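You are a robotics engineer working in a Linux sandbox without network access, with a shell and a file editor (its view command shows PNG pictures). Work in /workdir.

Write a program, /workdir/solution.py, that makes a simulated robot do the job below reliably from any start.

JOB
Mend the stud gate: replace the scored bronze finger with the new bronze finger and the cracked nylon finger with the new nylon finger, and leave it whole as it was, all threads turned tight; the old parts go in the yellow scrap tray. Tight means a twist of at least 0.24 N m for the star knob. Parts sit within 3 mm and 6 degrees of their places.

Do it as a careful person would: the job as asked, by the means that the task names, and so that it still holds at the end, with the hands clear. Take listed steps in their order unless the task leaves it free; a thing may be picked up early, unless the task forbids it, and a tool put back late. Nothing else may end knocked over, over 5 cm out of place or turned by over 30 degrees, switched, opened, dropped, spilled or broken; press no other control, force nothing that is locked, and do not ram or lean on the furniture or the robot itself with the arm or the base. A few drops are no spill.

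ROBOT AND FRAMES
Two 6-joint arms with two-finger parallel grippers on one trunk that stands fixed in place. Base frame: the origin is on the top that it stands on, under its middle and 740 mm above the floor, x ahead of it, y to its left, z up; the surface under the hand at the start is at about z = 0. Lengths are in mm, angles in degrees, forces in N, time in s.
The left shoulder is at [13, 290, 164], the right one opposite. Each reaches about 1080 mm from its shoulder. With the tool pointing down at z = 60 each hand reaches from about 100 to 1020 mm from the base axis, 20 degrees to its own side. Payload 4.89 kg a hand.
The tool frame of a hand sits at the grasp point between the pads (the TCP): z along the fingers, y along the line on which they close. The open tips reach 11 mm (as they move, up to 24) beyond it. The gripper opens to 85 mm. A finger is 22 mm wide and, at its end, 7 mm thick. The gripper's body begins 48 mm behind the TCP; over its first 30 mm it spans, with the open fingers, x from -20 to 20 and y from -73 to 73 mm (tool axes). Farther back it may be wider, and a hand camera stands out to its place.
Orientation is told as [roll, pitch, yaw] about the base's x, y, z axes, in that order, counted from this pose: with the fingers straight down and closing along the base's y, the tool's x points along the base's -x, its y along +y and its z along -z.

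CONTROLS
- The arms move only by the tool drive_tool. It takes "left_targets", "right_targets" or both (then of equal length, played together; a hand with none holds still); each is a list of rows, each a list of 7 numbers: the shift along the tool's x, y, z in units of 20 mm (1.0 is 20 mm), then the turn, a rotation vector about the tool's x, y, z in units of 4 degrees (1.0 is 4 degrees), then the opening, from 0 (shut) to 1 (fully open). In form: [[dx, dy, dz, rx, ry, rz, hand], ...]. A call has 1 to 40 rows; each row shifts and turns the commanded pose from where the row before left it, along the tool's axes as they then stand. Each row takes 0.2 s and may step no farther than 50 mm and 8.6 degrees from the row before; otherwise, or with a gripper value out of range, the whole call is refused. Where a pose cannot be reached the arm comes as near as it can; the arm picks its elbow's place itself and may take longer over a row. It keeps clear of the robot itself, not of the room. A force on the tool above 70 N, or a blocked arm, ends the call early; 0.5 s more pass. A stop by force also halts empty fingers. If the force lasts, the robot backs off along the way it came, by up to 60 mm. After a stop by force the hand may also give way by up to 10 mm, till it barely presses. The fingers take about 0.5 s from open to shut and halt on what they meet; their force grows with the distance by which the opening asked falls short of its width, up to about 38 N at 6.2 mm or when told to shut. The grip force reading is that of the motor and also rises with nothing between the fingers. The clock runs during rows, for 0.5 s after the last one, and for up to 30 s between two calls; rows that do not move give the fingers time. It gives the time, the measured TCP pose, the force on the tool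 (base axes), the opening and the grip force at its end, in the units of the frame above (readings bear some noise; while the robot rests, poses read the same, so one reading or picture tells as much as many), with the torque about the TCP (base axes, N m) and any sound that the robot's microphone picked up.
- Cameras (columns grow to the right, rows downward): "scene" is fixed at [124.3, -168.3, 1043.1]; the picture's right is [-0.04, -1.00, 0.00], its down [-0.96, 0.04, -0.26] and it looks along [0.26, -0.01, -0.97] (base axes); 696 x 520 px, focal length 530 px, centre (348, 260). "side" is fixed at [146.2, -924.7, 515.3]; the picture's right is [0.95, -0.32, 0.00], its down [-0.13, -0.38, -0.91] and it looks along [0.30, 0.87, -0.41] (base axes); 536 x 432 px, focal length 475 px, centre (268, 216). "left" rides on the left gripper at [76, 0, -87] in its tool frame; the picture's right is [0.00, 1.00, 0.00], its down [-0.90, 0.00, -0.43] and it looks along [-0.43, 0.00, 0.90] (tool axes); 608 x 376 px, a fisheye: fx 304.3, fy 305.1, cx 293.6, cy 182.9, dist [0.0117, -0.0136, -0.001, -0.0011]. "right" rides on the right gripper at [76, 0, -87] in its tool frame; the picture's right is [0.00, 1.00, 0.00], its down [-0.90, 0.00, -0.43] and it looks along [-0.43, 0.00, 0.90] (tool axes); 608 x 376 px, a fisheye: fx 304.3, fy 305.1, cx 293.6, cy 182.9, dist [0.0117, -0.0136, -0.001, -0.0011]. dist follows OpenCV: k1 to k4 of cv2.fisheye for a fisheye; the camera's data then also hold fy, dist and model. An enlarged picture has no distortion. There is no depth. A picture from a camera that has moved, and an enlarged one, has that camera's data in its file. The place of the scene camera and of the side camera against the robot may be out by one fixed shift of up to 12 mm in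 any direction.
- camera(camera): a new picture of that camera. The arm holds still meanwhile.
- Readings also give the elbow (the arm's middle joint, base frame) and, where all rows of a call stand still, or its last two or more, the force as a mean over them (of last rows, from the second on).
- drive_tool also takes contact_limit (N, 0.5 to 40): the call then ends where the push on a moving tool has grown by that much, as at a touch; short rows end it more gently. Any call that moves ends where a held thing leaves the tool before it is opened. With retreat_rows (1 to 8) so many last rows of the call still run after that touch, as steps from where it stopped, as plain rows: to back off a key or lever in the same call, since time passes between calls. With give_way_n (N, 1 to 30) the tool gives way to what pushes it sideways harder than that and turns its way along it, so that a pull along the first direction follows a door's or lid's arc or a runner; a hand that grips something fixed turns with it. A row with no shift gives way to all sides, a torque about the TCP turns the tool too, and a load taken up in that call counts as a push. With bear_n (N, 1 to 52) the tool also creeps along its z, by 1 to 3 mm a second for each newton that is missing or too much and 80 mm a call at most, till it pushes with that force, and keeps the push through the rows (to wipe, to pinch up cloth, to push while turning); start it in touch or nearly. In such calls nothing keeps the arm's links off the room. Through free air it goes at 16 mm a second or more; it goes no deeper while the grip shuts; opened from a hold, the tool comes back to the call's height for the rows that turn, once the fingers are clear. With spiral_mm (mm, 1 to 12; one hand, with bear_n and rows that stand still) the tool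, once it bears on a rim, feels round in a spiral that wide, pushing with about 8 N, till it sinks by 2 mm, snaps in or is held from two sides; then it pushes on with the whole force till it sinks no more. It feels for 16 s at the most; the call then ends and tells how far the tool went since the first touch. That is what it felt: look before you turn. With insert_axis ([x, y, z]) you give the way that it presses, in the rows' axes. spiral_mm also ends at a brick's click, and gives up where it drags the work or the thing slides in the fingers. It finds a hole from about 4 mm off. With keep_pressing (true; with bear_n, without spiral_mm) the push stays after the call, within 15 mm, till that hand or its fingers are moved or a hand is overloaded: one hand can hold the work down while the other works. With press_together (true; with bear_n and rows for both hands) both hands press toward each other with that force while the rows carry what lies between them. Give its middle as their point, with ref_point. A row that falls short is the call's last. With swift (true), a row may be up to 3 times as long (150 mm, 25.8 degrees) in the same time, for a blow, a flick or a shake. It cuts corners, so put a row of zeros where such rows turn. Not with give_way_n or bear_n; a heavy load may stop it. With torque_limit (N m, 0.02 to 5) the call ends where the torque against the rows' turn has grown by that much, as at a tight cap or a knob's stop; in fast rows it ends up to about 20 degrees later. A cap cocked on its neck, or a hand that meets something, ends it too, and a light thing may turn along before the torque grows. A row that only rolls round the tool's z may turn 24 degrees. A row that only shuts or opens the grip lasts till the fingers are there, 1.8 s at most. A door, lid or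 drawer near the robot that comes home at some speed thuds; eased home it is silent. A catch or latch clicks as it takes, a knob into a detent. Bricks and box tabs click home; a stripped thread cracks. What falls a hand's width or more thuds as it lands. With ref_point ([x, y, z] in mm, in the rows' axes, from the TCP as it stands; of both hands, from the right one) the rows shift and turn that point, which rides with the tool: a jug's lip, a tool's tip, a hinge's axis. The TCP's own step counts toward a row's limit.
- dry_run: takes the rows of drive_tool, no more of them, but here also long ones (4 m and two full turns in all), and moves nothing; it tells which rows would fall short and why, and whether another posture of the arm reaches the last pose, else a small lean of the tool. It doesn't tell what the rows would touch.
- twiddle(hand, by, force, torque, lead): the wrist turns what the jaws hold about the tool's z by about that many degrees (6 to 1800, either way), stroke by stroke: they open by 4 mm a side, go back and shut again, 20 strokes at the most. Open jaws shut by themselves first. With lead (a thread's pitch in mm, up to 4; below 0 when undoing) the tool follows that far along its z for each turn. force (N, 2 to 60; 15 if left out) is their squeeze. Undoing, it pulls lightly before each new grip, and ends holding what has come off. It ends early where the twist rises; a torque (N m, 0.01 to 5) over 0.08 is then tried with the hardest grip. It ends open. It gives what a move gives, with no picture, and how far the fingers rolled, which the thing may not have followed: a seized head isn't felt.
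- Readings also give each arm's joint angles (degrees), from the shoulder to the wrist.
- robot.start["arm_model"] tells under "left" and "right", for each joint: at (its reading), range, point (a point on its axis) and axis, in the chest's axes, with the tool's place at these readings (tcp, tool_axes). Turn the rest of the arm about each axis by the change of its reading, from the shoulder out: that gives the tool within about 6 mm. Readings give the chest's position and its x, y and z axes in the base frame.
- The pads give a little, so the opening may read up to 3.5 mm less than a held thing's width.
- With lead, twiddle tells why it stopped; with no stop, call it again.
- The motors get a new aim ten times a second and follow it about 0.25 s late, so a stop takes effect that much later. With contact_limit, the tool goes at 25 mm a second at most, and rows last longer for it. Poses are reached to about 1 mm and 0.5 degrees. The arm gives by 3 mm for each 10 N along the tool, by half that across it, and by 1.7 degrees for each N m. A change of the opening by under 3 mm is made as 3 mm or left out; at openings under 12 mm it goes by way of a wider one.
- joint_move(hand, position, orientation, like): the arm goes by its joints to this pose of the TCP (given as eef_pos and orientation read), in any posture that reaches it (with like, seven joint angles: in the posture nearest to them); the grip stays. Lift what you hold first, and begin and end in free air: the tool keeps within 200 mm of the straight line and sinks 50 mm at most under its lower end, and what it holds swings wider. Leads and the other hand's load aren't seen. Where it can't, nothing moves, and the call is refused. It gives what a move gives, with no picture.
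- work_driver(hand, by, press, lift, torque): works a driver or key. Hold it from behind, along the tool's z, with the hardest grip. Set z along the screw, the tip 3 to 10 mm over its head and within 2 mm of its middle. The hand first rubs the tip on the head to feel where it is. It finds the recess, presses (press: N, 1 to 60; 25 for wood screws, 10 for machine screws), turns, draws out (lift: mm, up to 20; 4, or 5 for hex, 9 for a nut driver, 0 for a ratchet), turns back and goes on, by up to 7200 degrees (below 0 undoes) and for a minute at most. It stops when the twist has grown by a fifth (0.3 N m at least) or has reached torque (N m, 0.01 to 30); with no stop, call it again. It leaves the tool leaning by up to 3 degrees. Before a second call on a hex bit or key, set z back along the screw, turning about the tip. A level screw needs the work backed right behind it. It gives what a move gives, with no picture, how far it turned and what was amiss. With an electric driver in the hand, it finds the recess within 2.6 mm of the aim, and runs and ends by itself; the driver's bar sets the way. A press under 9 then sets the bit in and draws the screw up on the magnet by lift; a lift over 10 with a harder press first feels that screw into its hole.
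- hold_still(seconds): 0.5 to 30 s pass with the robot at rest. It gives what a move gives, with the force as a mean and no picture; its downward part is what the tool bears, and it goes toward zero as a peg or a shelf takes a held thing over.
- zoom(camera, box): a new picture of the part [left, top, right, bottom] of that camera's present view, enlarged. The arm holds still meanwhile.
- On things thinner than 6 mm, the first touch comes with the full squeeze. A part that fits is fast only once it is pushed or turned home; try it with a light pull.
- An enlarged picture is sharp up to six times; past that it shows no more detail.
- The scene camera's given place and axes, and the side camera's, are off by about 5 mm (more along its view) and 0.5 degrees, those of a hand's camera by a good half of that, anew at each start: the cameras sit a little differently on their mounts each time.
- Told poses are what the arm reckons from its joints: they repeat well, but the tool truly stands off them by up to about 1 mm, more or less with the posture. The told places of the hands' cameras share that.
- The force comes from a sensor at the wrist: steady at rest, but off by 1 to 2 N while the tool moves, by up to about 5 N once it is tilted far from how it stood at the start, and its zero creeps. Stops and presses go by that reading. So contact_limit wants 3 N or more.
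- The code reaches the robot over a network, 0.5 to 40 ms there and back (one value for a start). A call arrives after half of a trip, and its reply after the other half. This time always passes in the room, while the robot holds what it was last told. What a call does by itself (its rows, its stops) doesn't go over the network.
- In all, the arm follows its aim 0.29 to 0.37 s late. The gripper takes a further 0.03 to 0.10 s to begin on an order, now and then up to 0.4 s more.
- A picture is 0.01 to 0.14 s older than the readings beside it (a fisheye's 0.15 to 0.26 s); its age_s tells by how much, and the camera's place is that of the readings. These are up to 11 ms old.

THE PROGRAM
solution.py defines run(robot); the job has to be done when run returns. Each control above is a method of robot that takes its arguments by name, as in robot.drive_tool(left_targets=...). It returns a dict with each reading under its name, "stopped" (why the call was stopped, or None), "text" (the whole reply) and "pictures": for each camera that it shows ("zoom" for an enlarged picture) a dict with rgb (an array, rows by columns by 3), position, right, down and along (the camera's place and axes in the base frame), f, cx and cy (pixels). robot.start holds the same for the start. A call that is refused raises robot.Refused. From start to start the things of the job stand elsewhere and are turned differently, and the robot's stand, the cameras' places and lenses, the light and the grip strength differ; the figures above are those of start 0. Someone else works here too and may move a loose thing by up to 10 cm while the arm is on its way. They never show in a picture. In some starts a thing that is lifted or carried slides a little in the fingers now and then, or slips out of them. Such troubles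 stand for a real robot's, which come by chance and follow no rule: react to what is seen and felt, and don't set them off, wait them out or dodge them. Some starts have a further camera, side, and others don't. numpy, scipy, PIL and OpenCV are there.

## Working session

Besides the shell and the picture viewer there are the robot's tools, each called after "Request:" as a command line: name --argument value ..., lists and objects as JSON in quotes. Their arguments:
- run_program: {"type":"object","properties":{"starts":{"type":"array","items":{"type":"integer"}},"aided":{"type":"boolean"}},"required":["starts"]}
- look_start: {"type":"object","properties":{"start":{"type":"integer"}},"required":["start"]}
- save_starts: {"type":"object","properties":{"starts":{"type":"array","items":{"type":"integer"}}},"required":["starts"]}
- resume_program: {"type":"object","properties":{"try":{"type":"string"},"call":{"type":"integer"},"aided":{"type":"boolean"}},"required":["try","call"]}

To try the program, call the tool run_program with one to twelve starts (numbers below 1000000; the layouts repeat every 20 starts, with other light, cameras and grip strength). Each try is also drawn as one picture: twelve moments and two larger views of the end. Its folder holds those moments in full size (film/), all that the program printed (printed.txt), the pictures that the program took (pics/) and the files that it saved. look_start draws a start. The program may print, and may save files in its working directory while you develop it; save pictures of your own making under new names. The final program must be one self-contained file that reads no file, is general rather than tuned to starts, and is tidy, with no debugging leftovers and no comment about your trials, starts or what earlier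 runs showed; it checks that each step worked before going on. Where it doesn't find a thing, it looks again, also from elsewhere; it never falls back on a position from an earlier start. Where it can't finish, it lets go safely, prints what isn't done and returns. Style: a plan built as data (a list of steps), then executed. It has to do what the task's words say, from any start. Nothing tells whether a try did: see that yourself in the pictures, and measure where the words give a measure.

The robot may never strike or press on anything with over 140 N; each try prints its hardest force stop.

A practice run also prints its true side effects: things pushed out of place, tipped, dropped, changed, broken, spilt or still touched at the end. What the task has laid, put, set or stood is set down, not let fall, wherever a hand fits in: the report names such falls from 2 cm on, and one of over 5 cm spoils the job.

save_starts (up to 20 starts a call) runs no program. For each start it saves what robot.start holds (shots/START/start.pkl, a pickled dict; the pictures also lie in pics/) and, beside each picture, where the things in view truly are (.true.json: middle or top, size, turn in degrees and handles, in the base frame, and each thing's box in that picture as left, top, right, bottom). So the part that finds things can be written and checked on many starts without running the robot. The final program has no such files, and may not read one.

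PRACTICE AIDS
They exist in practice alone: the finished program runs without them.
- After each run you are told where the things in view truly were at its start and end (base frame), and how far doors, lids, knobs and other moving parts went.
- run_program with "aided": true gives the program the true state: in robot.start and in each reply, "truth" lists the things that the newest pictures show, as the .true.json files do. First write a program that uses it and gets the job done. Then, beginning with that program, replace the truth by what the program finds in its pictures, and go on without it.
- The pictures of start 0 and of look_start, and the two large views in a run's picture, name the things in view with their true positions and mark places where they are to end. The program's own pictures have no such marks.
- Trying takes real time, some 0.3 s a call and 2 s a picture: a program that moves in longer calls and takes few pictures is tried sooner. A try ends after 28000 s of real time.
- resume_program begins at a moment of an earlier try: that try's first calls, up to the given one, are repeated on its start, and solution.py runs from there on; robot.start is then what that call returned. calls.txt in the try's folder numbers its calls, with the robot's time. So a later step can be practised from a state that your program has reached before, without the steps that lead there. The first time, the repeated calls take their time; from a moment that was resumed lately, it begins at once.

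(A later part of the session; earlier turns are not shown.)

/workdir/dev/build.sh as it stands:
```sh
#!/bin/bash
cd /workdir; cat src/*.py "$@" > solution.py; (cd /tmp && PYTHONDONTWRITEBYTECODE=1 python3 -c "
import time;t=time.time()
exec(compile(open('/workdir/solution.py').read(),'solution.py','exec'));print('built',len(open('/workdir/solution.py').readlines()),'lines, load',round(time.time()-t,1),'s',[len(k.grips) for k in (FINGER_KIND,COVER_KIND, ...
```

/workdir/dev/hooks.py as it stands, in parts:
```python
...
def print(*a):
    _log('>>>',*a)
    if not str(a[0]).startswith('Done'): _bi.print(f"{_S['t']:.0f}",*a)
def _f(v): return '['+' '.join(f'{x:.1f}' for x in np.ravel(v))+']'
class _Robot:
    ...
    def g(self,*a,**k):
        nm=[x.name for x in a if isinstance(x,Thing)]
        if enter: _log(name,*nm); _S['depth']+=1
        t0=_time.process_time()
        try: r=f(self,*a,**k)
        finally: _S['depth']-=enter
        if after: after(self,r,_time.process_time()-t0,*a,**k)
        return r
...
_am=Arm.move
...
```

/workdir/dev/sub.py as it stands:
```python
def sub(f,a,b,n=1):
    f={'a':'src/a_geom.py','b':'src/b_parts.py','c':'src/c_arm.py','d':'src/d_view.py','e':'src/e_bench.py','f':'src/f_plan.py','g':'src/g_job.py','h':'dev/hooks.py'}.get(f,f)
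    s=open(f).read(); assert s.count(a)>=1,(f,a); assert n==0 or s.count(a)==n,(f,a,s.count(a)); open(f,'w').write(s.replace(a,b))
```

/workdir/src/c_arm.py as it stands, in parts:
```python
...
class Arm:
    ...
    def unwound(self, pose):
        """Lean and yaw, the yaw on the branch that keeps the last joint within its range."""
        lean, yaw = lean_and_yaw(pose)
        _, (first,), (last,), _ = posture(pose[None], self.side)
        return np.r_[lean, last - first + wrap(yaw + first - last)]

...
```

```bash
cd /workdir && cat src/g_job.py
```

```text
# ---------------------------------------------------------------- the job

WIDE, CLOSE = 376, 290
MATCH, GOOD_MATCH, SEAT_PLAY = 0.6, 0.8, 3.2
ATTEMPTS = 12
PITCH, TIGHTENING_TORQUE = 1.25, 0.4
HELD_FAST, HELD_LOOSELY = np.array([0.3, 0.15, 0.15, 0.15, 0.15, 1.0]), np.array([0.5, 0.15, 0.5, 0.3, 0.7, 1.0])
SLIDES = [nudge(np.array([x, 0, z, 0, pitch, 0.0])) for x in (-2, 2) for z in (0, 3, 6) for pitch in (-4, 0, 4)]


@contextlib.contextmanager
def trying():
    """Reports a setback, so that the loop around it can try again."""
    try:
        yield
    except Setback as setback:
        print(f"Trying again: {setback}.")


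class Job:
    def __init__(self, robot):
        self.arm, self.idle_arm = Arm(robot, "left"), Arm(robot, "right")
        self.hand_camera, self.scene_camera = Camera(robot, "left", self.arm), Camera(robot, "scene")
        self.gate, self.tray = Thing("stud gate", GATE_KIND, "blue", "steel"), Thing("scrap tray", TRAY_KIND, "yellow")
        self.cover, self.knob = Thing("gate cover", COVER_KIND, "blue"), Thing("star knob", KNOB_KIND, "black and brass")
        self.old = [Thing("scored bronze finger", FINGER_KIND, "brown"), Thing("cracked nylon finger", FINGER_KIND, "khaki")]
        self.new = [Thing("new bronze finger", FINGER_KIND, "gold"), Thing("new nylon finger", FINGER_KIND, "white")]
        for part, seat in zip([self.cover, self.knob, *self.old], [COVER_SEAT, KNOB_SEAT, *FINGER_SEATS]):
            part.seat = seat
            part.ride(self.gate, seat)
        self.bench = Bench(self.gate, [self.tray, self.cover, self.knob, *self.old, *self.new])
        self.planner, self.overviews, self.shove = Planner(self.bench, self.arm), [], frame()

    @property
    def held(self):
        return next((thing for thing in self.bench.things if thing.bearer is self.arm), None)

    # -- moving

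    def move(self, *goals, **how):
        """Moves the hand and tells whether it got there. Notices when its load is gone."""
        there, held = self.arm.move(*goals, **how), self.held
        if held is not None and ("left the tool" in (self.arm.stopped or "") or self.arm.opening < held.width - 7):
            held.ride(None)
            held.unsure = True
            self.arm.move(opening=held.width + PLAY, rest=5)
            self.arm.move(raised(self.arm.aim, 40), contact_limit=10)
            raise Setback(f"the {held.name} slipped out of the hand")
        return there

    def travel(self, goal, opening=None):
        """Rises clear of everything and goes to a pose, keeping low over whatever is in the way."""
        if opening is not None and abs(opening - self.arm.asked_opening) > 1:
            self.rise()
            self.arm.asked_opening = opening
        first, *course = self.planner.course(goal, self.held)
        if first[2, 3] > self.arm.aim[2, 3] and not self.move(first, contact_limit=20):
            raise Setback("the hand met something as it rose")
        if not self.move(*course, goal, rest=1):
            self.planner.snags.append(goal)
            raise Setback("the hand did not get to its place")

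    def rise(self):
        height = self.planner.headroom(self.arm.aim[None], self.held)[0]
        if height > 0:
            self.move(raised(self.arm.aim, height + 10), contact_limit=20)

    def stand_aside(self):
        self.travel(down(ASIDE, 0))

    # -- looking

    def look(self, point, yaw, height, width):
        self.travel(self.planner.lookout(point, yaw, height, self.held), None if self.held else FULL_OPENING)
        return self.hand_camera.shoot(width)

    def look_round(self, point, height, width, count):
        """Views of a point from several sides, starting with the side that the hand is on."""
        yaws = sorted((60, -30, -120, -195), key=lambda yaw: abs(yaw - self.arm.unwound(self.arm.aim)[3]))[:count]
        yaws = sorted(yaws, reverse=yaws[0] > np.mean(yaws))
        return [self.look(point, yaw, height, width) for yaw in yaws]

    def confirm(self, thing):
        """Checks from close by that a thing is where it is believed to be, and corrects its pose."""
        believed = thing.pose
        guesses = thing.kind.variants(believed) if thing.unsure else [believed]
        height, width = (90, CLOSE) if thing.loose else (150, WIDE)
        views = self.look_round(believed[:3, 3], height, width, 1 + (thing.unsure or not thing.kind.lies_flat(believed)))
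        if self.bench.weigh(thing, views, guesses) < (MATCH if thing.loose or thing.unsure else GOOD_MATCH):
            thing.pose = believed
            return False
        self.settle(thing)
        for view in views:
            self.bench.chart(view)
        return True

    def settle(self, thing):
        """Notes what bears a thing that has just been seen."""
        thing.ride(None)
        thing.unsure = False
        if not thing.loose:
            return
        on_gate = inverse(self.gate.pose) @ thing.pose
        if thing is self.knob:
            if self.bench.on_stud(thing, thing.pose):
                thing.ride(self.gate, flat(0, 0, on_gate[2, 3], heading(on_gate[:3, 0])))
        elif thing.seat is not None and thing.kind.offset(on_gate, thing.seat) < SEAT_PLAY:
            thing.ride(self.gate, thing.seat)
        elif self.tray.pose is not None:
            in_tray = carry(inverse(self.tray.pose) @ thing.pose, thing.shape.points)
            if (abs(in_tray[:, :2]) < [85, 65]).all() and in_tray[:, 2].mean() < 30:
                thing.ride(self.tray)

    def likely_places(self, thing):
        """Where to search, in turn: where the thing last was, what the scene camera suggests, then all the open mat."""
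        lost = thing.pose is not None
        if lost:
            yield thing.pose[:3, 3] * [1, 1, 0]
            self.stand_aside()
            self.overviews = [self.scene_camera.shoot()]
        hints = [hint for view in self.overviews for hint in self.bench.candidates(thing, [view], MIDDLE, 450, lost)]
        hints = spread([pose[:3, 3] * [1, 1, 0] for _, pose in sorted(hints, key=lambda hint: -hint[0])], 70)[:4]
        yield from spread(hints + [np.array([x, y, 0.0]) for y in (0, 170, -170, 340, -340) for x in (380, 200, 560)], 70)

    def hunt(self, thing):
        thing.ride(None)
        believed, thing.unsure = thing.pose, True
        for place in self.likely_places(thing):
            try:
                views = self.look_round(place, 160, WIDE, 3)
                for view in views if self.hand_camera.calibrated else ():
                    self.bench.chart(view)
                if self.bench.search(thing, views, place, 190) > MATCH - 0.1 and self.confirm(thing):
                    return
            except Setback:
                if self.held is None and self.arm.stopped:
                    self.rise()
            thing.pose = believed
        raise Stuck(f"the {thing.name} is nowhere to be seen")

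    def locate(self, thing):
        """Finds a thing. One that has gone astray may have shoved the tray or other parts, so these are looked at too."""
        if thing.pose is None:
            return self.hunt(thing)
        if not thing.unsure and self.confirm(thing):
            return
        thing.unsure = True
        if thing.loose and thing.distance_to(self.tray) < 200:
            before = self.tray.pose
            self.locate(self.tray)
            self.shove = self.tray.pose @ inverse(before) @ self.shove
        self.hunt(thing)
        for other in self.bench.known(thing) if thing.loose else ():
            if other.loose and other.bearer is None and thing.distance_to(other) < 20:
                self.locate(other)

    # -- handling

    def reach_for(self, thing, grip, width):
        """Brings the open jaws round a thing and checks that it is between them."""
        tool, believed = thing.pose @ grip, thing.pose
        above = tool @ frame(-55 * Z)
        self.travel(above, width + PLAY)
        there = self.move(tool, contact_limit=8, rest=2)
        if there:
            quality = self.bench.refine(thing, [self.hand_camera.shoot(CLOSE)], LEVEL, 3.0)
            there = quality > MATCH - 0.15 + 0.04 * difference(believed, thing.pose)[0]
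        if not there or thing.bearer is self.gate:
            thing.pose = believed
        if not there:
            thing.unsure, thing.misses = True, thing.misses + 1
            self.move(above)
            raise Setback(f"the {thing.name} is not where the hand went for it")

    def pick(self, thing, grip, width):
        self.reach_for(thing, grip, width)
        if thing is self.knob and thing.bearer is self.gate:
            self.turn_off_thread()
        else:
            self.arm.grip(0)
        if not -3.5 < self.arm.opening - width < 1.5:
            self.let_go(width)
            thing.unsure, thing.misses = True, thing.misses + 1
            raise Setback(f"the jaws did not close on the {thing.name}")
        offset = inverse(self.arm.pose) @ thing.pose @ grip
        thing.ride(self.arm, frame(offset[:3, 3] * [1, 0, 1]) @ inverse(grip))
        thing.width, thing.misses = width, 0

    def let_go(self, width):
        self.arm.grip(width + PLAY)
        self.arm.move(self.arm.aim @ frame(-55 * Z))

    def put(self, thing, goal, bearer):
        """Carries the held thing over its goal, checks hold and goal in a picture, and lowers it till it is borne."""
        tool = lambda: goal @ inverse(thing.local)
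        height = self.planner.headroom(tool()[None], thing)[0]
        self.travel(raised(tool(), height))
        view = self.hand_camera.shoot(WIDE if bearer is self.tray else CLOSE + 40)
        self.check_hold(thing, view)
        if bearer is not None:
            goal = self.check_bearer(bearer, view) @ goal
        if np.isinf(self.planner.grip_costs(thing, goal, [thing.hold], np.ones(1, bool))[0]):
            raise Setback(f"the {thing.name} has slid too far in the jaws")
        self.move(raised(tool(), height - 4), rest=1)
        self.move(raised(tool(), -2.5), contact_limit=7, rest=1)
        threaded = thing is self.knob and bearer is self.gate
        if thing.pose[2, 3] - goal[2, 3] > 4.5 or (threaded and not self.start_thread()):
            self.planner.snags += [tool()] * (bearer is not self.gate)
            self.move(raised(self.arm.aim, height), contact_limit=15)
            thing.misses += 1
            raise Setback(f"the {thing.name} did not go into its place")
        thing.ride(None, flat(*goal[:3, 3], heading(thing.pose[:3, 0])) if threaded else goal)
        thing.misses = 0
        self.let_go(thing.width)

    def drag_free(self, thing):
        """Presses lightly on a thing that cannot be gripped where it lies, and slides it toward open space."""
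        thing.unsure, thing.misses = True, 0
        if thing.bearer is self.gate:
            return
        tool, shift = self.planner.drag(thing)
        self.travel(raised(tool, 25), 0)
        self.move(raised(tool, -5), contact_limit=5)
        pressed = raised(self.arm.aim, -2)
        self.move(pressed, rest=2)
        self.move(frame(shift) @ pressed, contact_limit=15, rest=1)
        self.move(raised(self.arm.aim, 30))

    def take(self, thing, goals):
        try:
            if thing.misses > 1:
                raise Wedged(f"the {thing.name} is hard to get at")
            grip, _ = self.planner.route(thing, goals)
        except Wedged:
            self.drag_free(thing)
            raise
        self.pick(thing, grip.pose, grip.width)

    def check_hold(self, thing, view):
        """Finds how the thing lies in the jaws: as it was gripped, unless a slide explains the view clearly better."""
        gripped, results = thing.local, []
        for slide, freedom, bonus in [(frame(), HELD_FAST, 0.09)] + [(slide, HELD_LOOSELY, 0.0) for slide in SLIDES]:
            thing.local = slide @ gripped
            quality = self.bench.refine(thing, [view], freedom, 3.0, self.arm.pose)
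            results.append((quality + bonus - 0.015 * angle_between(gripped[2, :3], thing.local[2, :3]), thing.local))
        thing.local = max(results, key=lambda result: result[0])[1]

    def check_bearer(self, bearer, view):
        """Fits the gate or the tray anew from where the hand stands. Returns how it has shifted."""
        believed = bearer.pose
        if bearer is self.gate:
            fit(bearer, [view], self.bench.known(), [0.7, 0.7, 0, 0, 0, 0.3], 2.5)
        elif self.bench.refine(bearer, [view]) < MATCH or bearer.kind.offset(bearer.pose, believed) > 5:
            bearer.pose = believed
            self.locate(bearer)
            raise Setback(f"the {bearer.name} is not where it was")
        return bearer.pose @ inverse(believed)

    def bring(self, thing, bearer, goals, arrived):
        """Moves a thing till it is seen to have arrived, taking it up again after any mishap."""
        for _ in range(ATTEMPTS):
            with trying():
                if self.held is None:
                    self.locate(thing)
                    if arrived():
                        return
                    self.take(thing, goals())
                places = goals()
                _, place = self.planner.route(thing, places, regrip=thing.misses > 0)
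                self.put(thing, place, bearer if any(place is pose for pose, _ in places) else None)
        raise Stuck(f"the {thing.name} could not be brought to its place")

    def turn_off_thread(self):
        start, self.knob.tight = self.arm.pose[2, 3], False
        while self.arm.pose[2, 3] < start + 14:
            before = self.arm.pose[2, 3]
            if "come off" in self.arm.twiddle(by=-1080, force=20, torque=1.0, lead=-PITCH):
                self.arm.asked_opening = 0.0
                self.knob.pose = raised(self.knob.pose, self.arm.pose[2, 3] - start - 1.5)
                return
            if self.arm.pose[2, 3] < before + 0.3:
                break
        self.arm.asked_opening = self.arm.opening

    def start_thread(self):
        """Presses the held knob on and gives it a quarter turn about the stud. A light pull tells whether it has caught."""
        start, stud = self.arm.aim, self.gate.pose
        turned = lambda angles: np.array([stud @ flat(0, 0, -2.5, angle) @ inverse(stud) @ start for angle in angles])
        swing = turned(range(0, -91, -15))
        if not self.planner.reaches(swing).all():
            swing = turned([*range(0, 90, 15), *range(90, -1, -15)])
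        self.move(*swing, rest=1)
        self.move(raised(swing[-1], 2.5), rest=1)
        self.move(raised(swing[-1], 6.5), contact_limit=6, rest=2)
        return self.arm.pose[2, 3] < start[2, 3] + 2

    def tighten(self, knob):
        self.reach_for(knob, inverse(knob.pose) @ down(knob.pose[:3, 3] + 15 * Z, heading(self.gate.pose[:3, 0])), 38)
        for _ in range(4):
            knob.tight = "rose to the torque" in self.arm.twiddle(by=1080, force=20, torque=TIGHTENING_TORQUE, lead=PITCH)
            if knob.tight or self.arm.pose[2, 3] < self.gate.pose[2, 3] + 84:
                break
        self.let_go(38)
        knob.local = KNOB_SEAT

    # -- the steps

    def survey(self):
        """Clears the view, finds the gate, calibrates the hand's camera on it, and finds the tray and the new fingers."""
        for arm, place in ((self.arm, ASIDE), (self.idle_arm, PARKING)):
            if not arm.move(raised(arm.pose, 420 - arm.pose[2, 3]), down(place, 0), rest=2):
                raise Stuck(f"the {arm.side} hand did not get out of the way")
            self.overviews.append(self.scene_camera.shoot())
            self.bench.chart(self.overviews[-1])
        self.locate(self.gate)
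        middle = self.gate.pose[:3, 3] + 40 * Z
        views = [self.look(middle + shift * unit(turn(Z, yaw) @ Y), yaw, height, CLOSE + 40)
                 for yaw, shift, height in ((-180, 30, 110), (-90, -30, 140), (0, 30, 80), (80, -30, 110))]
        if fit(self.gate, views, self.bench.known(), [8, 8, 0.2, 0, 0, 3], 8.0) < MATCH:
            raise Stuck("the gate does not look as it should")
        self.hand_camera.calibrated = True
        matches = []
        for seats in (FINGER_SEATS, FINGER_SEATS[::-1]):
            for finger, seat in zip(self.old, seats):
                finger.local = seat
            matches.append((sum(self.bench.colour_match(finger, views) for finger in self.old), seats))
        for old, new, seat in zip(self.old, self.new, max(matches, key=lambda match: match[0])[1]):
            old.local = old.seat = new.seat = seat
        self.stand_aside()
        for view in views + [self.hand_camera.shoot(WIDE)]:
            self.bench.chart(view)
        for thing in (self.tray, *self.new):
            self.locate(thing)

    def set_aside(self, part):
        def arrived():
            bulk = carry(part.pose, part.kind.bulk)
            room = min(self.bench.gap(bulk, part).min(), self.bench.clutter_gap(bulk).min())
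            return part.kind.lies_flat(part.pose) and part.pose[2, 2] > 0.9 and room > 10

        beside = self.gate.pose[:3, 3] + 90 * unit((ASIDE - self.gate.pose[:3, 3]) * [1, 1, 0])
        self.bring(part, None, lambda: self.planner.mat_poses(part, beside, part.kind.rests[:1]), arrived)

    def scrap(self, finger):
        """Lays an old finger in the tray so that it leaves room for the other."""
        places = lambda finger: self.planner.tray_poses(finger, self.tray)
        waiting = [other for other in self.old if other is not finger and other.bearer is not self.tray]
        arrived = lambda: finger.bearer is self.tray and all(map(places, waiting))
        self.bring(finger, self.tray, lambda: places(finger), arrived)

    def install(self, part):
        goals = lambda: [(self.gate.pose @ part.seat @ twin, 3.0 * k) for k, twin in enumerate(part.kind.symmetries)]
        self.bring(part, self.gate, goals, lambda: part.bearer is self.gate)

    def screw_on(self, knob):
        goals = lambda: [(self.gate.pose @ KNOB_ON_STUD @ flat(0, 0, 0, yaw), abs(yaw) / 300) for yaw in range(-180, 180, 30)]
        for _ in range(ATTEMPTS):
            self.bring(knob, self.gate, goals, lambda: knob.bearer is self.gate)
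            if knob.tight and knob.local[2, 3] < KNOB_SEAT[2, 3] + 2:
                return
            if knob.tight:
                print("Trying again: the star knob has jammed above its seat.")
                self.set_aside(knob)
                continue
            with trying():
                self.tighten(knob)
        raise Stuck("the star knob could not be turned tight")

    def put_back(self, tray):
        """Slides the tray back by its wall, if a fallen part has shoved it."""
        place = None
        for _ in range(ATTEMPTS):
            with trying():
                self.locate(tray)
                place = inverse(self.shove) @ tray.pose if place is None else place
                shift, angle = difference(tray.pose, place)
                if shift < 25 and angle < 15:
                    return
                grip = self.planner.wall_grip(tray, place)
                self.pick(tray, grip.pose, grip.width)
                self.move(place @ grip.pose, contact_limit=15, rest=1)
                tray.ride(None, place)
                self.let_go(grip.width)
        raise Stuck(f"the {tray.name} could not be put back")

    def withdraw(self):
        """Sets down whatever is held and takes the hand clear."""
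        held = self.held
        with contextlib.suppress(Setback):
            if held is not None:
                self.put(held, self.planner.route(held, self.planner.mat_poses(held, held.pose[:3, 3], held.kind.rests))[1], None)
        if self.held is not None:
            self.arm.move(raised(self.arm.aim, -self.arm.aim[2, 3]), contact_limit=7)
            held.ride(None)
            self.let_go(held.width)
        with contextlib.suppress(Setback):
            self.stand_aside()


def run(robot):
    job = Job(robot)
    plan = [
        ("find the gate, the tray and the new fingers", job.survey),
        ("unscrew the star knob and set it aside", job.set_aside, job.knob),
        ("lift off the cover and set it aside", job.set_aside, job.cover),
        ("put the scored bronze finger in the scrap tray", job.scrap, job.old[0]),
        ("fit the new bronze finger", job.install, job.new[0]),
        ("put the cracked nylon finger in the scrap tray", job.scrap, job.old[1]),
        ("fit the new nylon finger", job.install, job.new[1]),
        ("see that the new bronze finger is still in its slot", job.install, job.new[0]),
        ("put the cover back", job.install, job.cover),
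        ("screw the star knob on tight", job.screw_on, job.knob),
        ("see that the tray is in its place", job.put_back, job.tray),
        ("see that the scored bronze finger is still in the tray", job.scrap, job.old[0]),
        ("see that the cracked nylon finger is still in the tray", job.scrap, job.old[1]),
        ("take the hand clear", job.stand_aside),
    ]
    for number, (what, step, *things) in enumerate(plan):
        try:
            step(*things)
        except (Stuck, Setback, robot.Refused) as trouble:
            print(f"Stopped: {trouble}. Not done:", "; ".join(entry[0] for entry in plan[number:]))
            job.withdraw()
            return
        print("Done:", what)
```

View /workdir/runs/030_start53/film.png

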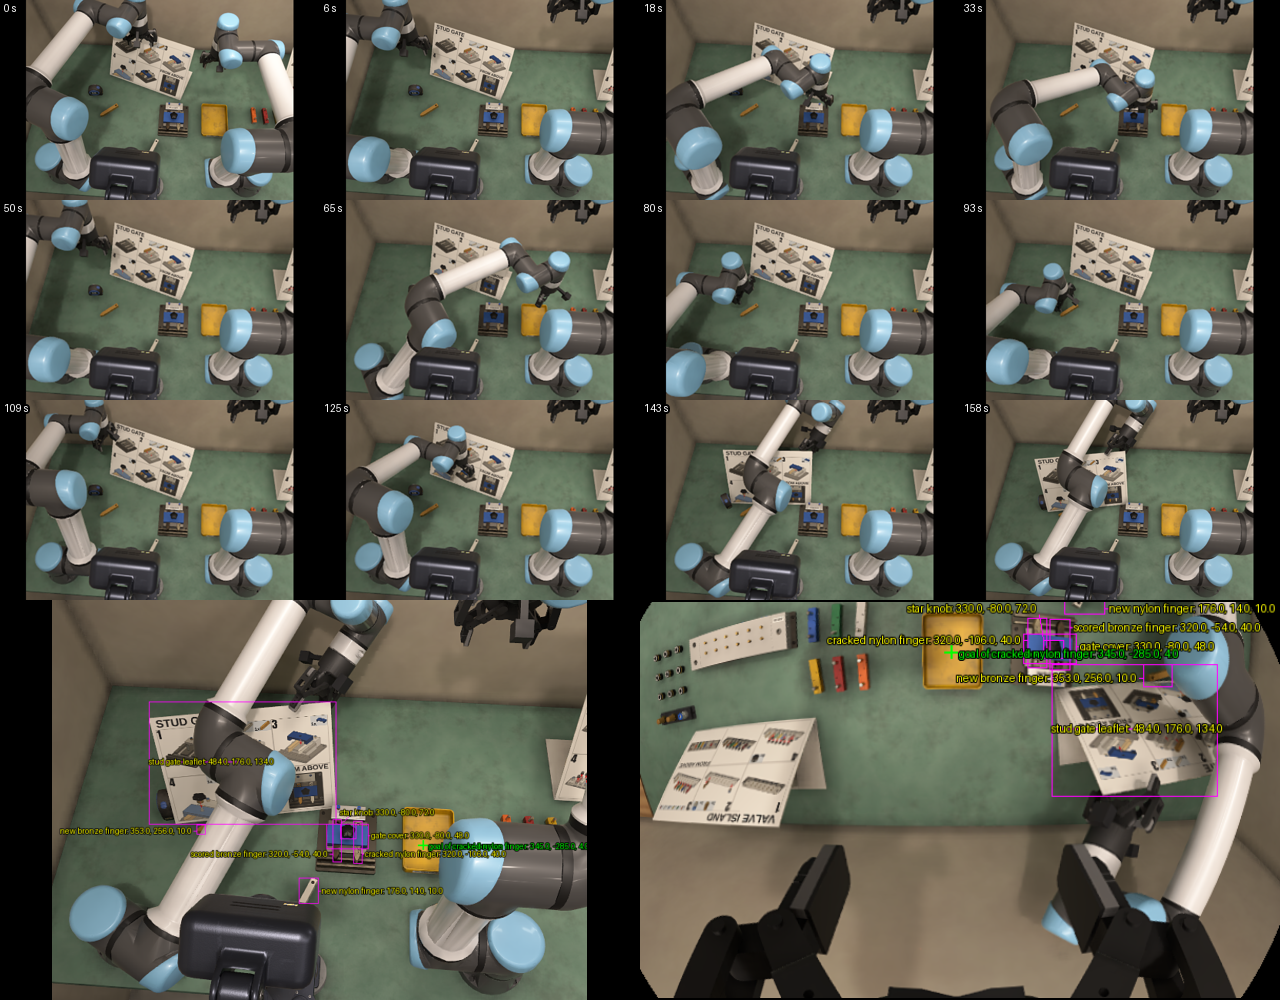

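```bash
cd /workdir && cat dev/hooks.py; cat runs/030_start53/printed.txt | head -30; ls runs/030_start53/film runs/030_start53/pics | head -100; cat runs/030_start53/log.txt | head -20 | cut -c1-400
```

```text
# ======== development hooks (not part of the final program)
import time as _time, pickle as _pickle, traceback as _tb, builtins as _bi
_LOG=open('log.txt','w'); _S=dict(t=0,truth={},n=0,depth=0,job=None,pics=0)
def _log(*a): _bi.print(f"{_S['t']:6.1f} #{_S['n']}",'  '*_S['depth'],*a,file=_LOG,flush=True)
def print(*a):
    _log('>>>',*a)
    if not str(a[0]).startswith('Done'): _bi.print(f"{_S['t']:.0f}",*a)
def _f(v): return '['+' '.join(f'{x:.1f}' for x in np.ravel(v))+']'
class _Robot:
    def __init__(s,r): s.r=r; s.start=r.start; s.Refused=r.Refused; s.note(r.start)
    def note(s,rep):
        _S['t']=rep.get('time_s',_S['t'])
        for t in rep.get('truth') or []: _S['truth'][t['name']]=t
    def __getattr__(s,name):
        def call(**kw):
            rep=getattr(s.r,name)(**kw); _S['n']+=1; s.note(rep)
            if name=='twiddle' or rep.get('stopped'): _log(name,{k:v for k,v in kw.items() if 'targets' not in k},'->',(rep.get('stopped') or '')[:70],rep.get('left_eef_pos'),'op',rep.get('left_opening'),'F',rep.get('left_ft_force'),'T',rep.get('left_torque'))
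            elif 'out of reach' in rep.get('text',''): _log('REACH',[l for l in rep['text'].splitlines() if 'out of reach' in l],rep.get('left_eef_pos'),rep.get('left_orientation'))
            return rep
        return call
def _pose(th):
    if th.pose is None: return 'None'
    p=th.pose; s=f'{_f(p[:3,3])} yaw {heading(p[:3,0]):.1f} up {_f(p[2,:3]*57.3)}'
    t=_S['truth'].get(th.name)
    if t and 'centre' in t: s+=f" TRUE d{_f(p[:3,3]-t['centre'])} yaw {t['yaw']+90:.0f} tilt {t['tilt']}"
    return s
def _draw(views,th,tag):
    ims=[]
    for v in views[:4]:
        im=np.ascontiguousarray((255*(v.rgb[:,:,::-1]/255)**.7).astype(np.uint8)); K=_S['job'].bench.known()
        for m in K:
            for u in v.project(v.edges(m,K)[0]): cv2.circle(im,(int((u[0]-.5)*4),int((u[1]-.5)*4)),3,(0,0,255) if m is th else (0,255,255),-1,cv2.LINE_AA,2)
        ims.append(cv2.resize(im,(608,608)))
    cv2.imwrite(f"ov{_S['n']:03d}_{tag}.jpg",np.hstack(ims),[1,85])
def _wrap(cls,name,after=None,enter=False):
    f=getattr(cls,name)
    def g(self,*a,**k):
        nm=[x.name for x in a if isinstance(x,Thing)]
        if enter: _log(name,*nm); _S['depth']+=1
        t0=_time.process_time()
        try: r=f(self,*a,**k)
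        finally: _S['depth']-=enter
        if after: after(self,r,_time.process_time()-t0,*a,**k)
        return r
    setattr(cls,name,g)
def _after_refine(b,r,dt,th,views,*a,**k):
    if not _S.get('searching'):
        _log(f'refine {th.name} x{len(views)} q={r:.2f} col={b.colour_match(th,views):.2f}',_pose(th),f'{dt:.1f}s'); _draw(views,th,'refine')
_vi=View.__init__
def _vi2(v,p,c):
    _vi(v,p,c); v.opening=c.arm.opening if c.arm else 0
    v.rec=dict(pic={k:x for k,x in p.items() if k!='rgb'},png=cv2.imencode('.png',np.asarray(p['rgb'],np.uint8))[1].tobytes(),tone=c.mat_tone.copy(),opening=v.opening,arm=c.arm.pose if c.arm else None)
View.__init__=_vi2
def _dump(tag,th,views,**k):
    j=_S['job']; _pickle.dump(dict(views=[v.rec for v in views],mount=j.hand_camera.mount,open=np.packbits(j.bench.open),arm=j.arm.pose,things={t.name:(t.pose,'arm' if t.bearer is j.arm else getattr(t.bearer,'name',None)) for t in j.bench.things},name=th.name,truth=_S['truth'].get(th.name),**k),open(f"{tag}{_S['n']:03d}.pkl",'wb'))
_search=Bench.search
def _search2(b,th,views,middle,radius):
    _dump('search',th,views,middle=middle,radius=radius) if th.pose is not None else None
    _S['searching']=True; t0=_time.process_time(); r=_search(b,th,views,middle,radius); _S['searching']=False
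    _log(f'search {th.name} at {_f(middle)} q={r:.2f}',_pose(th),f'{_time.process_time()-t0:.1f}s'); _draw(views,th,'search'); return r
Bench.search=_search2
_wrap(Bench,'refine',_after_refine)
_weigh=Bench.weigh
def _weigh2(b,th,views,g):
    if _S.get('searching'): return _weigh(b,th,views,g)
    _dump('look',th,views,guesses=g)
    _S['searching']=True; t0=_time.process_time(); r=_weigh(b,th,views,g); _S['searching']=False
    _after_refine(b,r,_time.process_time()-t0,th,views); return r
Bench.weigh=_weigh2
_wrap(Planner,'route',lambda p,r,dt,th,*a,**k:_log(f'route grip {_f(r[0][0][:3,3])} way {_f(r[0][0][:3,2])} w{r[0][1]} lean {angle_between(-Z,(th.pose@r[0][0])[:3,2]):.0f}/{angle_between(-Z,(r[1]@r[0][0])[:3,2]):.0f} -> {_f(r[1][:3,3])} yaw {heading(r[1][:3,0]):.0f} up {_f(r[1][2,:3])} {dt:.1f}s'))
for _n in ('locate','hunt','pick','put','drag_free'): _wrap(Job,_n,enter=True)
_ch=Job.check_hold
def _ch2(j,th,view):
    _dump('hold',th,[view]); b=th.local; _S['searching']=True; r=_ch(j,th,view); _S['searching']=False; _log('hold',_pose(th)); _draw([view],th,'hold'); d=th.local@inverse(b)
    _log('hold change',_f(th.local[:3,3]-b[:3,3]),'axis tilt',_f(np.cross(b[:3,2],th.local[:3,2])*57.3),'rot',_f(Rotation.from_matrix(d[:3,:3]).as_rotvec(degrees=True))); return r
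Job.check_hold=_ch2
_wrap(Job,'check_bearer',lambda j,r,dt,b,v:_log('bearer',_pose(b)))
_wrap(Job,'let_go',lambda j,r,dt,w:None)
_am=Arm.move
def _am2(a,*g,**k):
    r=_am(a,*g,**k)
    if not r and not a.stopped and g: _log('ASTRAY',_f(a.pose[:3,3]-g[-1][:3,3]),_f(difference(a.pose,g[-1])),'F',_f(a.force))
    return r
Arm.move=_am2
_lg=Job.let_go
def _lg2(j,*a): _log('let go at',_f(j.arm.pose[:3,3]),'F',_f(j.arm.force),'op',j.arm.opening); return _lg(j,*a)
Job.let_go=_lg2
_wrap(Job,'survey',lambda j,r,dt:_log('gate',_pose(j.gate),'mount',_f(j.hand_camera.mount),'bronze slot',j.old[0].seat[1,3],'walls',j.bench.walls) or cv2.imwrite('map.png',(j.bench.room>0).astype(np.uint8)[::-1,::-1]*255))
_init=Job.__init__
def _init2(j,robot): _init(j,robot); _S['job']=j
Job.__init__=_init2
_run=run
def run(robot):
    try: _run(_Robot(robot))
    except Exception: _log(_tb.format_exc()); raise
    _log('cpu',_time.process_time())
157 Stopped: the new nylon finger is nowhere to be seen. Not done: find the gate, the tray and the new fingers; unscrew the star knob and set it aside; lift off the cover and set it aside; put the scored bronze finger in the scrap tray; fit the new bronze finger; put the cracked nylon finger in the scrap tray; fit the new nylon finger; see that the new bronze finger is still in its slot; put the cover back; screw the star knob on tight; see that the tray is in its place; see that the scored bronze finger is still in the tray; see that the cracked nylon finger is still in the tray; take the hand clear
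runs/030_start53/film:
00_0s.png
01_6s.png
02_18s.png
03_33s.png
04_50s.png
05_65s.png
06_80s.png
07_93s.png
08_109s.png
09_125s.png
10_143s.png
11_158s.png

runs/030_start53/pics:
000_left.json
000_left.png
000_right.json
000_right.png
000_scene.json
000_scene.png
000_side.json
000_side.png
002_scene.json
002_scene.png
004_scene.json
004_scene.png
007_zoom.json
007_zoom.png
011_zoom.json
011_zoom.png
013_zoom.json
013_zoom.png
016_zoom.json
016_zoom.png
018_zoom.json
018_zoom.png
021_zoom.json
021_zoom.png
023_zoom.json
023_zoom.png
026_zoom.json
026_zoom.png
028_zoom.json
028_zoom.png
031_zoom.json
031_zoom.png
034_zoom.json
034_zoom.png
036_zoom.json
036_zoom.png
039_zoom.json
039_zoom.png
041_zoom.json
041_zoom.png
044_zoom.json
044_zoom.png
047_zoom.json
047_zoom.png
049_zoom.json
049_zoom.png
052_zoom.json
052_zoom.png
055_zoom.json
055_zoom.png
057_zoom.json
057_zoom.png
060_zoom.json
060_zoom.png
062_zoom.json
062_zoom.png
065_zoom.json
065_zoom.png
069_zoom.json
069_zoom.png
073_zoom.json
073_zoom.png
078_zoom.json
078_zoom.png
   6.4 #4  locate stud gate
   6.4 #4    hunt stud gate
  20.5 #11      search stud gate at [344.4 -88.2 0.0] q=0.92 [329.1 -79.8 -0.0] yaw -0.3 up [0.0 -0.0 57.3] 2.8s
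  27.8 #15      refine stud gate x2 q=0.91 col=0.77 [328.9 -79.6 -0.0] yaw -0.3 up [-0.0 -0.0 57.3] 0.4s
  49.7 #25  locate scrap tray
  49.7 #25    hunt scrap tray
  65.0 #31      search scrap tray at [368.4 -294.7 0.0] q=1.00 [344.0 -284.7 -0.0] yaw -0.0 up [0.0 0.0 57.3] 1.8s
  72.2 #35      refine scrap tray x2 q=1.00 col=0.97 [344.1 -284.9 -0.0] yaw -0.0 up [0.0 0.0 57.3] 0.0s
  72.2 #35  locate new bronze finger
  72.2 #35    hunt new bronze finger
  86.9 #41      search new bronze finger at [379.1 248.7 0.0] q=0.89 [367.0 255.3 10.0] yaw -50.3 up [0.0 0.0 57.3] TRUE d[-0.0 0.3 0.0] yaw -50 tilt 0 4.2s
  96.7 #45      refine new bronze finger x2 q=0.98 col=0.96 [366.8 255.3 10.0] yaw -50.2 up [0.0 0.0 57.3] TRUE d[-0.2 0.3 -0.0] yaw -50 tilt 0 0.2s
  96.7 #45  locate new nylon finger
  96.7 #45    hunt new nylon finger
 109.0 #51      search new nylon finger at [649.6 279.6 0.0] q=0.52 [533.5 92.5 52.5] yaw -12.6 up [-57.3 -0.0 0.0] TRUE d[357.5 78.5 42.5] yaw -23 tilt 0 5.7s
 125.4 #57      refine new nylon finger x2 q=0.46 col=0.90 [530.7 94.3 52.1] yaw -174.7 up [57.0 -1.5 5.5] TRUE d[354.7 80.3 42.1] yaw -23 tilt 0 0.3s
 131.8 #59      drive_tool {} -> stopped in row 16 (left hand): the force on the tool passed its limit  [657.8, -137.4, 269.4] op 85.2 F [2.2, -1.0, 1.9] T [0.19, 0.22, -0.06]
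 140.2 #62      drive_tool {} -> stopped in row 11 (left hand): the force on the tool passed its limit  [619.4, -133.0, 211.3] op 86.0 F [31.9, -48.4, 247.2] T [11.39, 12.47, 0.17]
 142.9 #63      drive_tool {'contact_limit': 20} -> stopped in row 1 (left hand): the force on the tool changed by as much [598.2, -20.0, 193.4] op 86.4 F [123.8, -84.0, 332.1] T [10.24, 17.6, 1.57]
 145.1 #64      REACH ['left hand out of reach, approached as far as the arm can: row 1 (row 1: joint 3 at its end (1 is at the shoulder); short by 32.0 mm and 0.0 degrees)'] [557.2, 24.4, 203.1] [-58.1, -6.7, -134.1]
```

View /workdir/runs/030_start53/ov051_search.jpg

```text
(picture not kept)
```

```bash
cd /workdir && python - <<'E'
exec(open('dev/sub.py').read())
sub('h',"""            if name=='twiddle' or""","""            if name=='drive_tool': _bi.print(f"{_S['t']:6.1f} #{_S['n']}",len(kw.get('left_targets',[])),rep.get('left_eef_pos'),rep.get('left_orientation'),'J',rep.get('left_joint angles'),'E',rep.get('left_elbow'),(rep.get('stopped') or '')[:300],file=_MOV,flush=True)
            if name=='twiddle' or""")
sub('h',"_LOG=open('log.txt','w');","_LOG=open('log.txt','w'); _MOV=open('moves.txt','w');")
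sub('h',"""    r=_am(a,*g,**k)
""","""    if g and a.side=='left': _bi.print('      move via',' '.join(_f(p[:3,3])+f'{a.unwound(p)[3]:.0f}' for p in (g if len(g)<4 else g[::4]+g[-1:])),k,file=_MOV,flush=True)
    r=_am(a,*g,**k)
""")
E
dev/build.sh dev/hooks.py; cat runs/030_start53/pics/06[0-9]_zoom.json | head -c 1500
```

```text
0 built 1507 lines, load 2.2 s [2336, 882, 2056] 170
{"position": [648.4, 356.9, 247.1], "right": [1.0, 0.004, -0.0003], "down": [0.0036, -0.9018, 0.4321], "along": [0.0015, -0.4321, -0.9019], "f": 356.5, "cx": 305.1, "cy": 292.4, "age_s": 0.205}{"position": [611.2, 346.4, 266.8], "right": [0.8658, 0.5004, 0.0013], "down": [0.4506, -0.7806, 0.4333], "along": [0.2178, -0.3746, -0.9013], "f": 356.5, "cx": 305.1, "cy": 292.4, "age_s": 0.227}{"position": [611.0, 213.8, 288.2], "right": [-0.8666, 0.4991, -0.0023], "down": [0.4496, 0.7828, 0.4302], "along": [0.2165, 0.3718, -0.9027], "f": 356.5, "cx": 305.1, "cy": 292.4, "age_s": 0.206}{"position": [465.2, 0.4, 249.3], "right": [-0.8665, 0.4993, -0.0013], "down": [0.4502, 0.7824, 0.4305], "along": [0.216, 0.3725, -0.9026], "f": 536.8, "cx": 305.4, "cy": 291.2, "age_s": 0.226}
```

Request:
run_program --starts '[53]' --aided true

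```text
start 53: the program ran to its end; ended at 868 s after 293 calls; force stops 2, the hardest at 105 N; side effects: tape measure was pushed out of place; picture: runs/031_start53/film.png
truly, at the start (base frame, mm): new bronze finger middle [367.0, 255.0, 10.0], turned -140.0 degrees; new nylon finger middle [176.0, 14.0, 10.0], turned -113.0 degrees; gate cover middle [330.0, -80.0, 48.0], turned -90.0 degrees; star knob middle [330.0, -80.0, 72.0], turned -90.0 degrees; scored bronze finger middle [320.0, -54.0, 40.0], turned -90.0 degrees; cracked nylon finger middle [320.0, -106.0, 40.0], turned -90.0 degrees; gate scrap top [345.0, -285.0, 4.0], turned -90.0 degrees; stud gate leaflet middle [612.0, 57.0, 133.0], turned -109.0 degrees; yellow scrap tray middle [345.0, -285.0, 15.0], turned -90.0 degrees; orange valve middle [385.0, -485.0, 24.0], turned -89.0 degrees; red valve middle [385.0, -543.0, 24.0], turned -87.0 degrees; tape measure middle [470.0, 343.0, 33.0], turned -85.0 degrees; white valve middle [263.0, -485.0, 24.0], turned -95.0 degrees; yellow valve middle [385.0, -601.0, 24.0], turned -85.0 degrees
truly, at the end (base frame, mm): new bronze finger middle [478.0, 599.0, 10.0], turned -113.0 degrees; new nylon finger middle [176.0, 14.0, 10.0], turned -113.0 degrees; gate cover middle [339.0, 347.0, 13.0], turned -87.0 degrees; star knob middle [410.0, 348.0, 16.0], turned -12.0 degrees; scored bronze finger middle [345.0, -256.0, 14.0], turned -90.0 degrees; cracked nylon finger middle [320.0, -106.0, 40.0], turned -90.0 degrees; gate scrap top [345.0, -285.0, 4.0], turned -90.0 degrees; stud gate leaflet middle [467.0, 419.0, 20.0], turned -23.0 degrees
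861 Stopped: the new bronze finger is nowhere to be seen. Not done: fit the new bronze finger; put the cracked nylon finger in the scrap tray; fit the new nylon finger; see that the new bronze finger is still in its slot; put the cover back; screw the star knob on tight; see that the tray is in its place; see that the scored bronze finger is still in the tray; see that the cracked nylon finger is still in the tray; take the hand clear
```

```bash
cd /workdir && sed -n '/#45 /,/#90 /p' runs/031_start53/moves.txt | cut -c1-420
```

```text
(no output)
```

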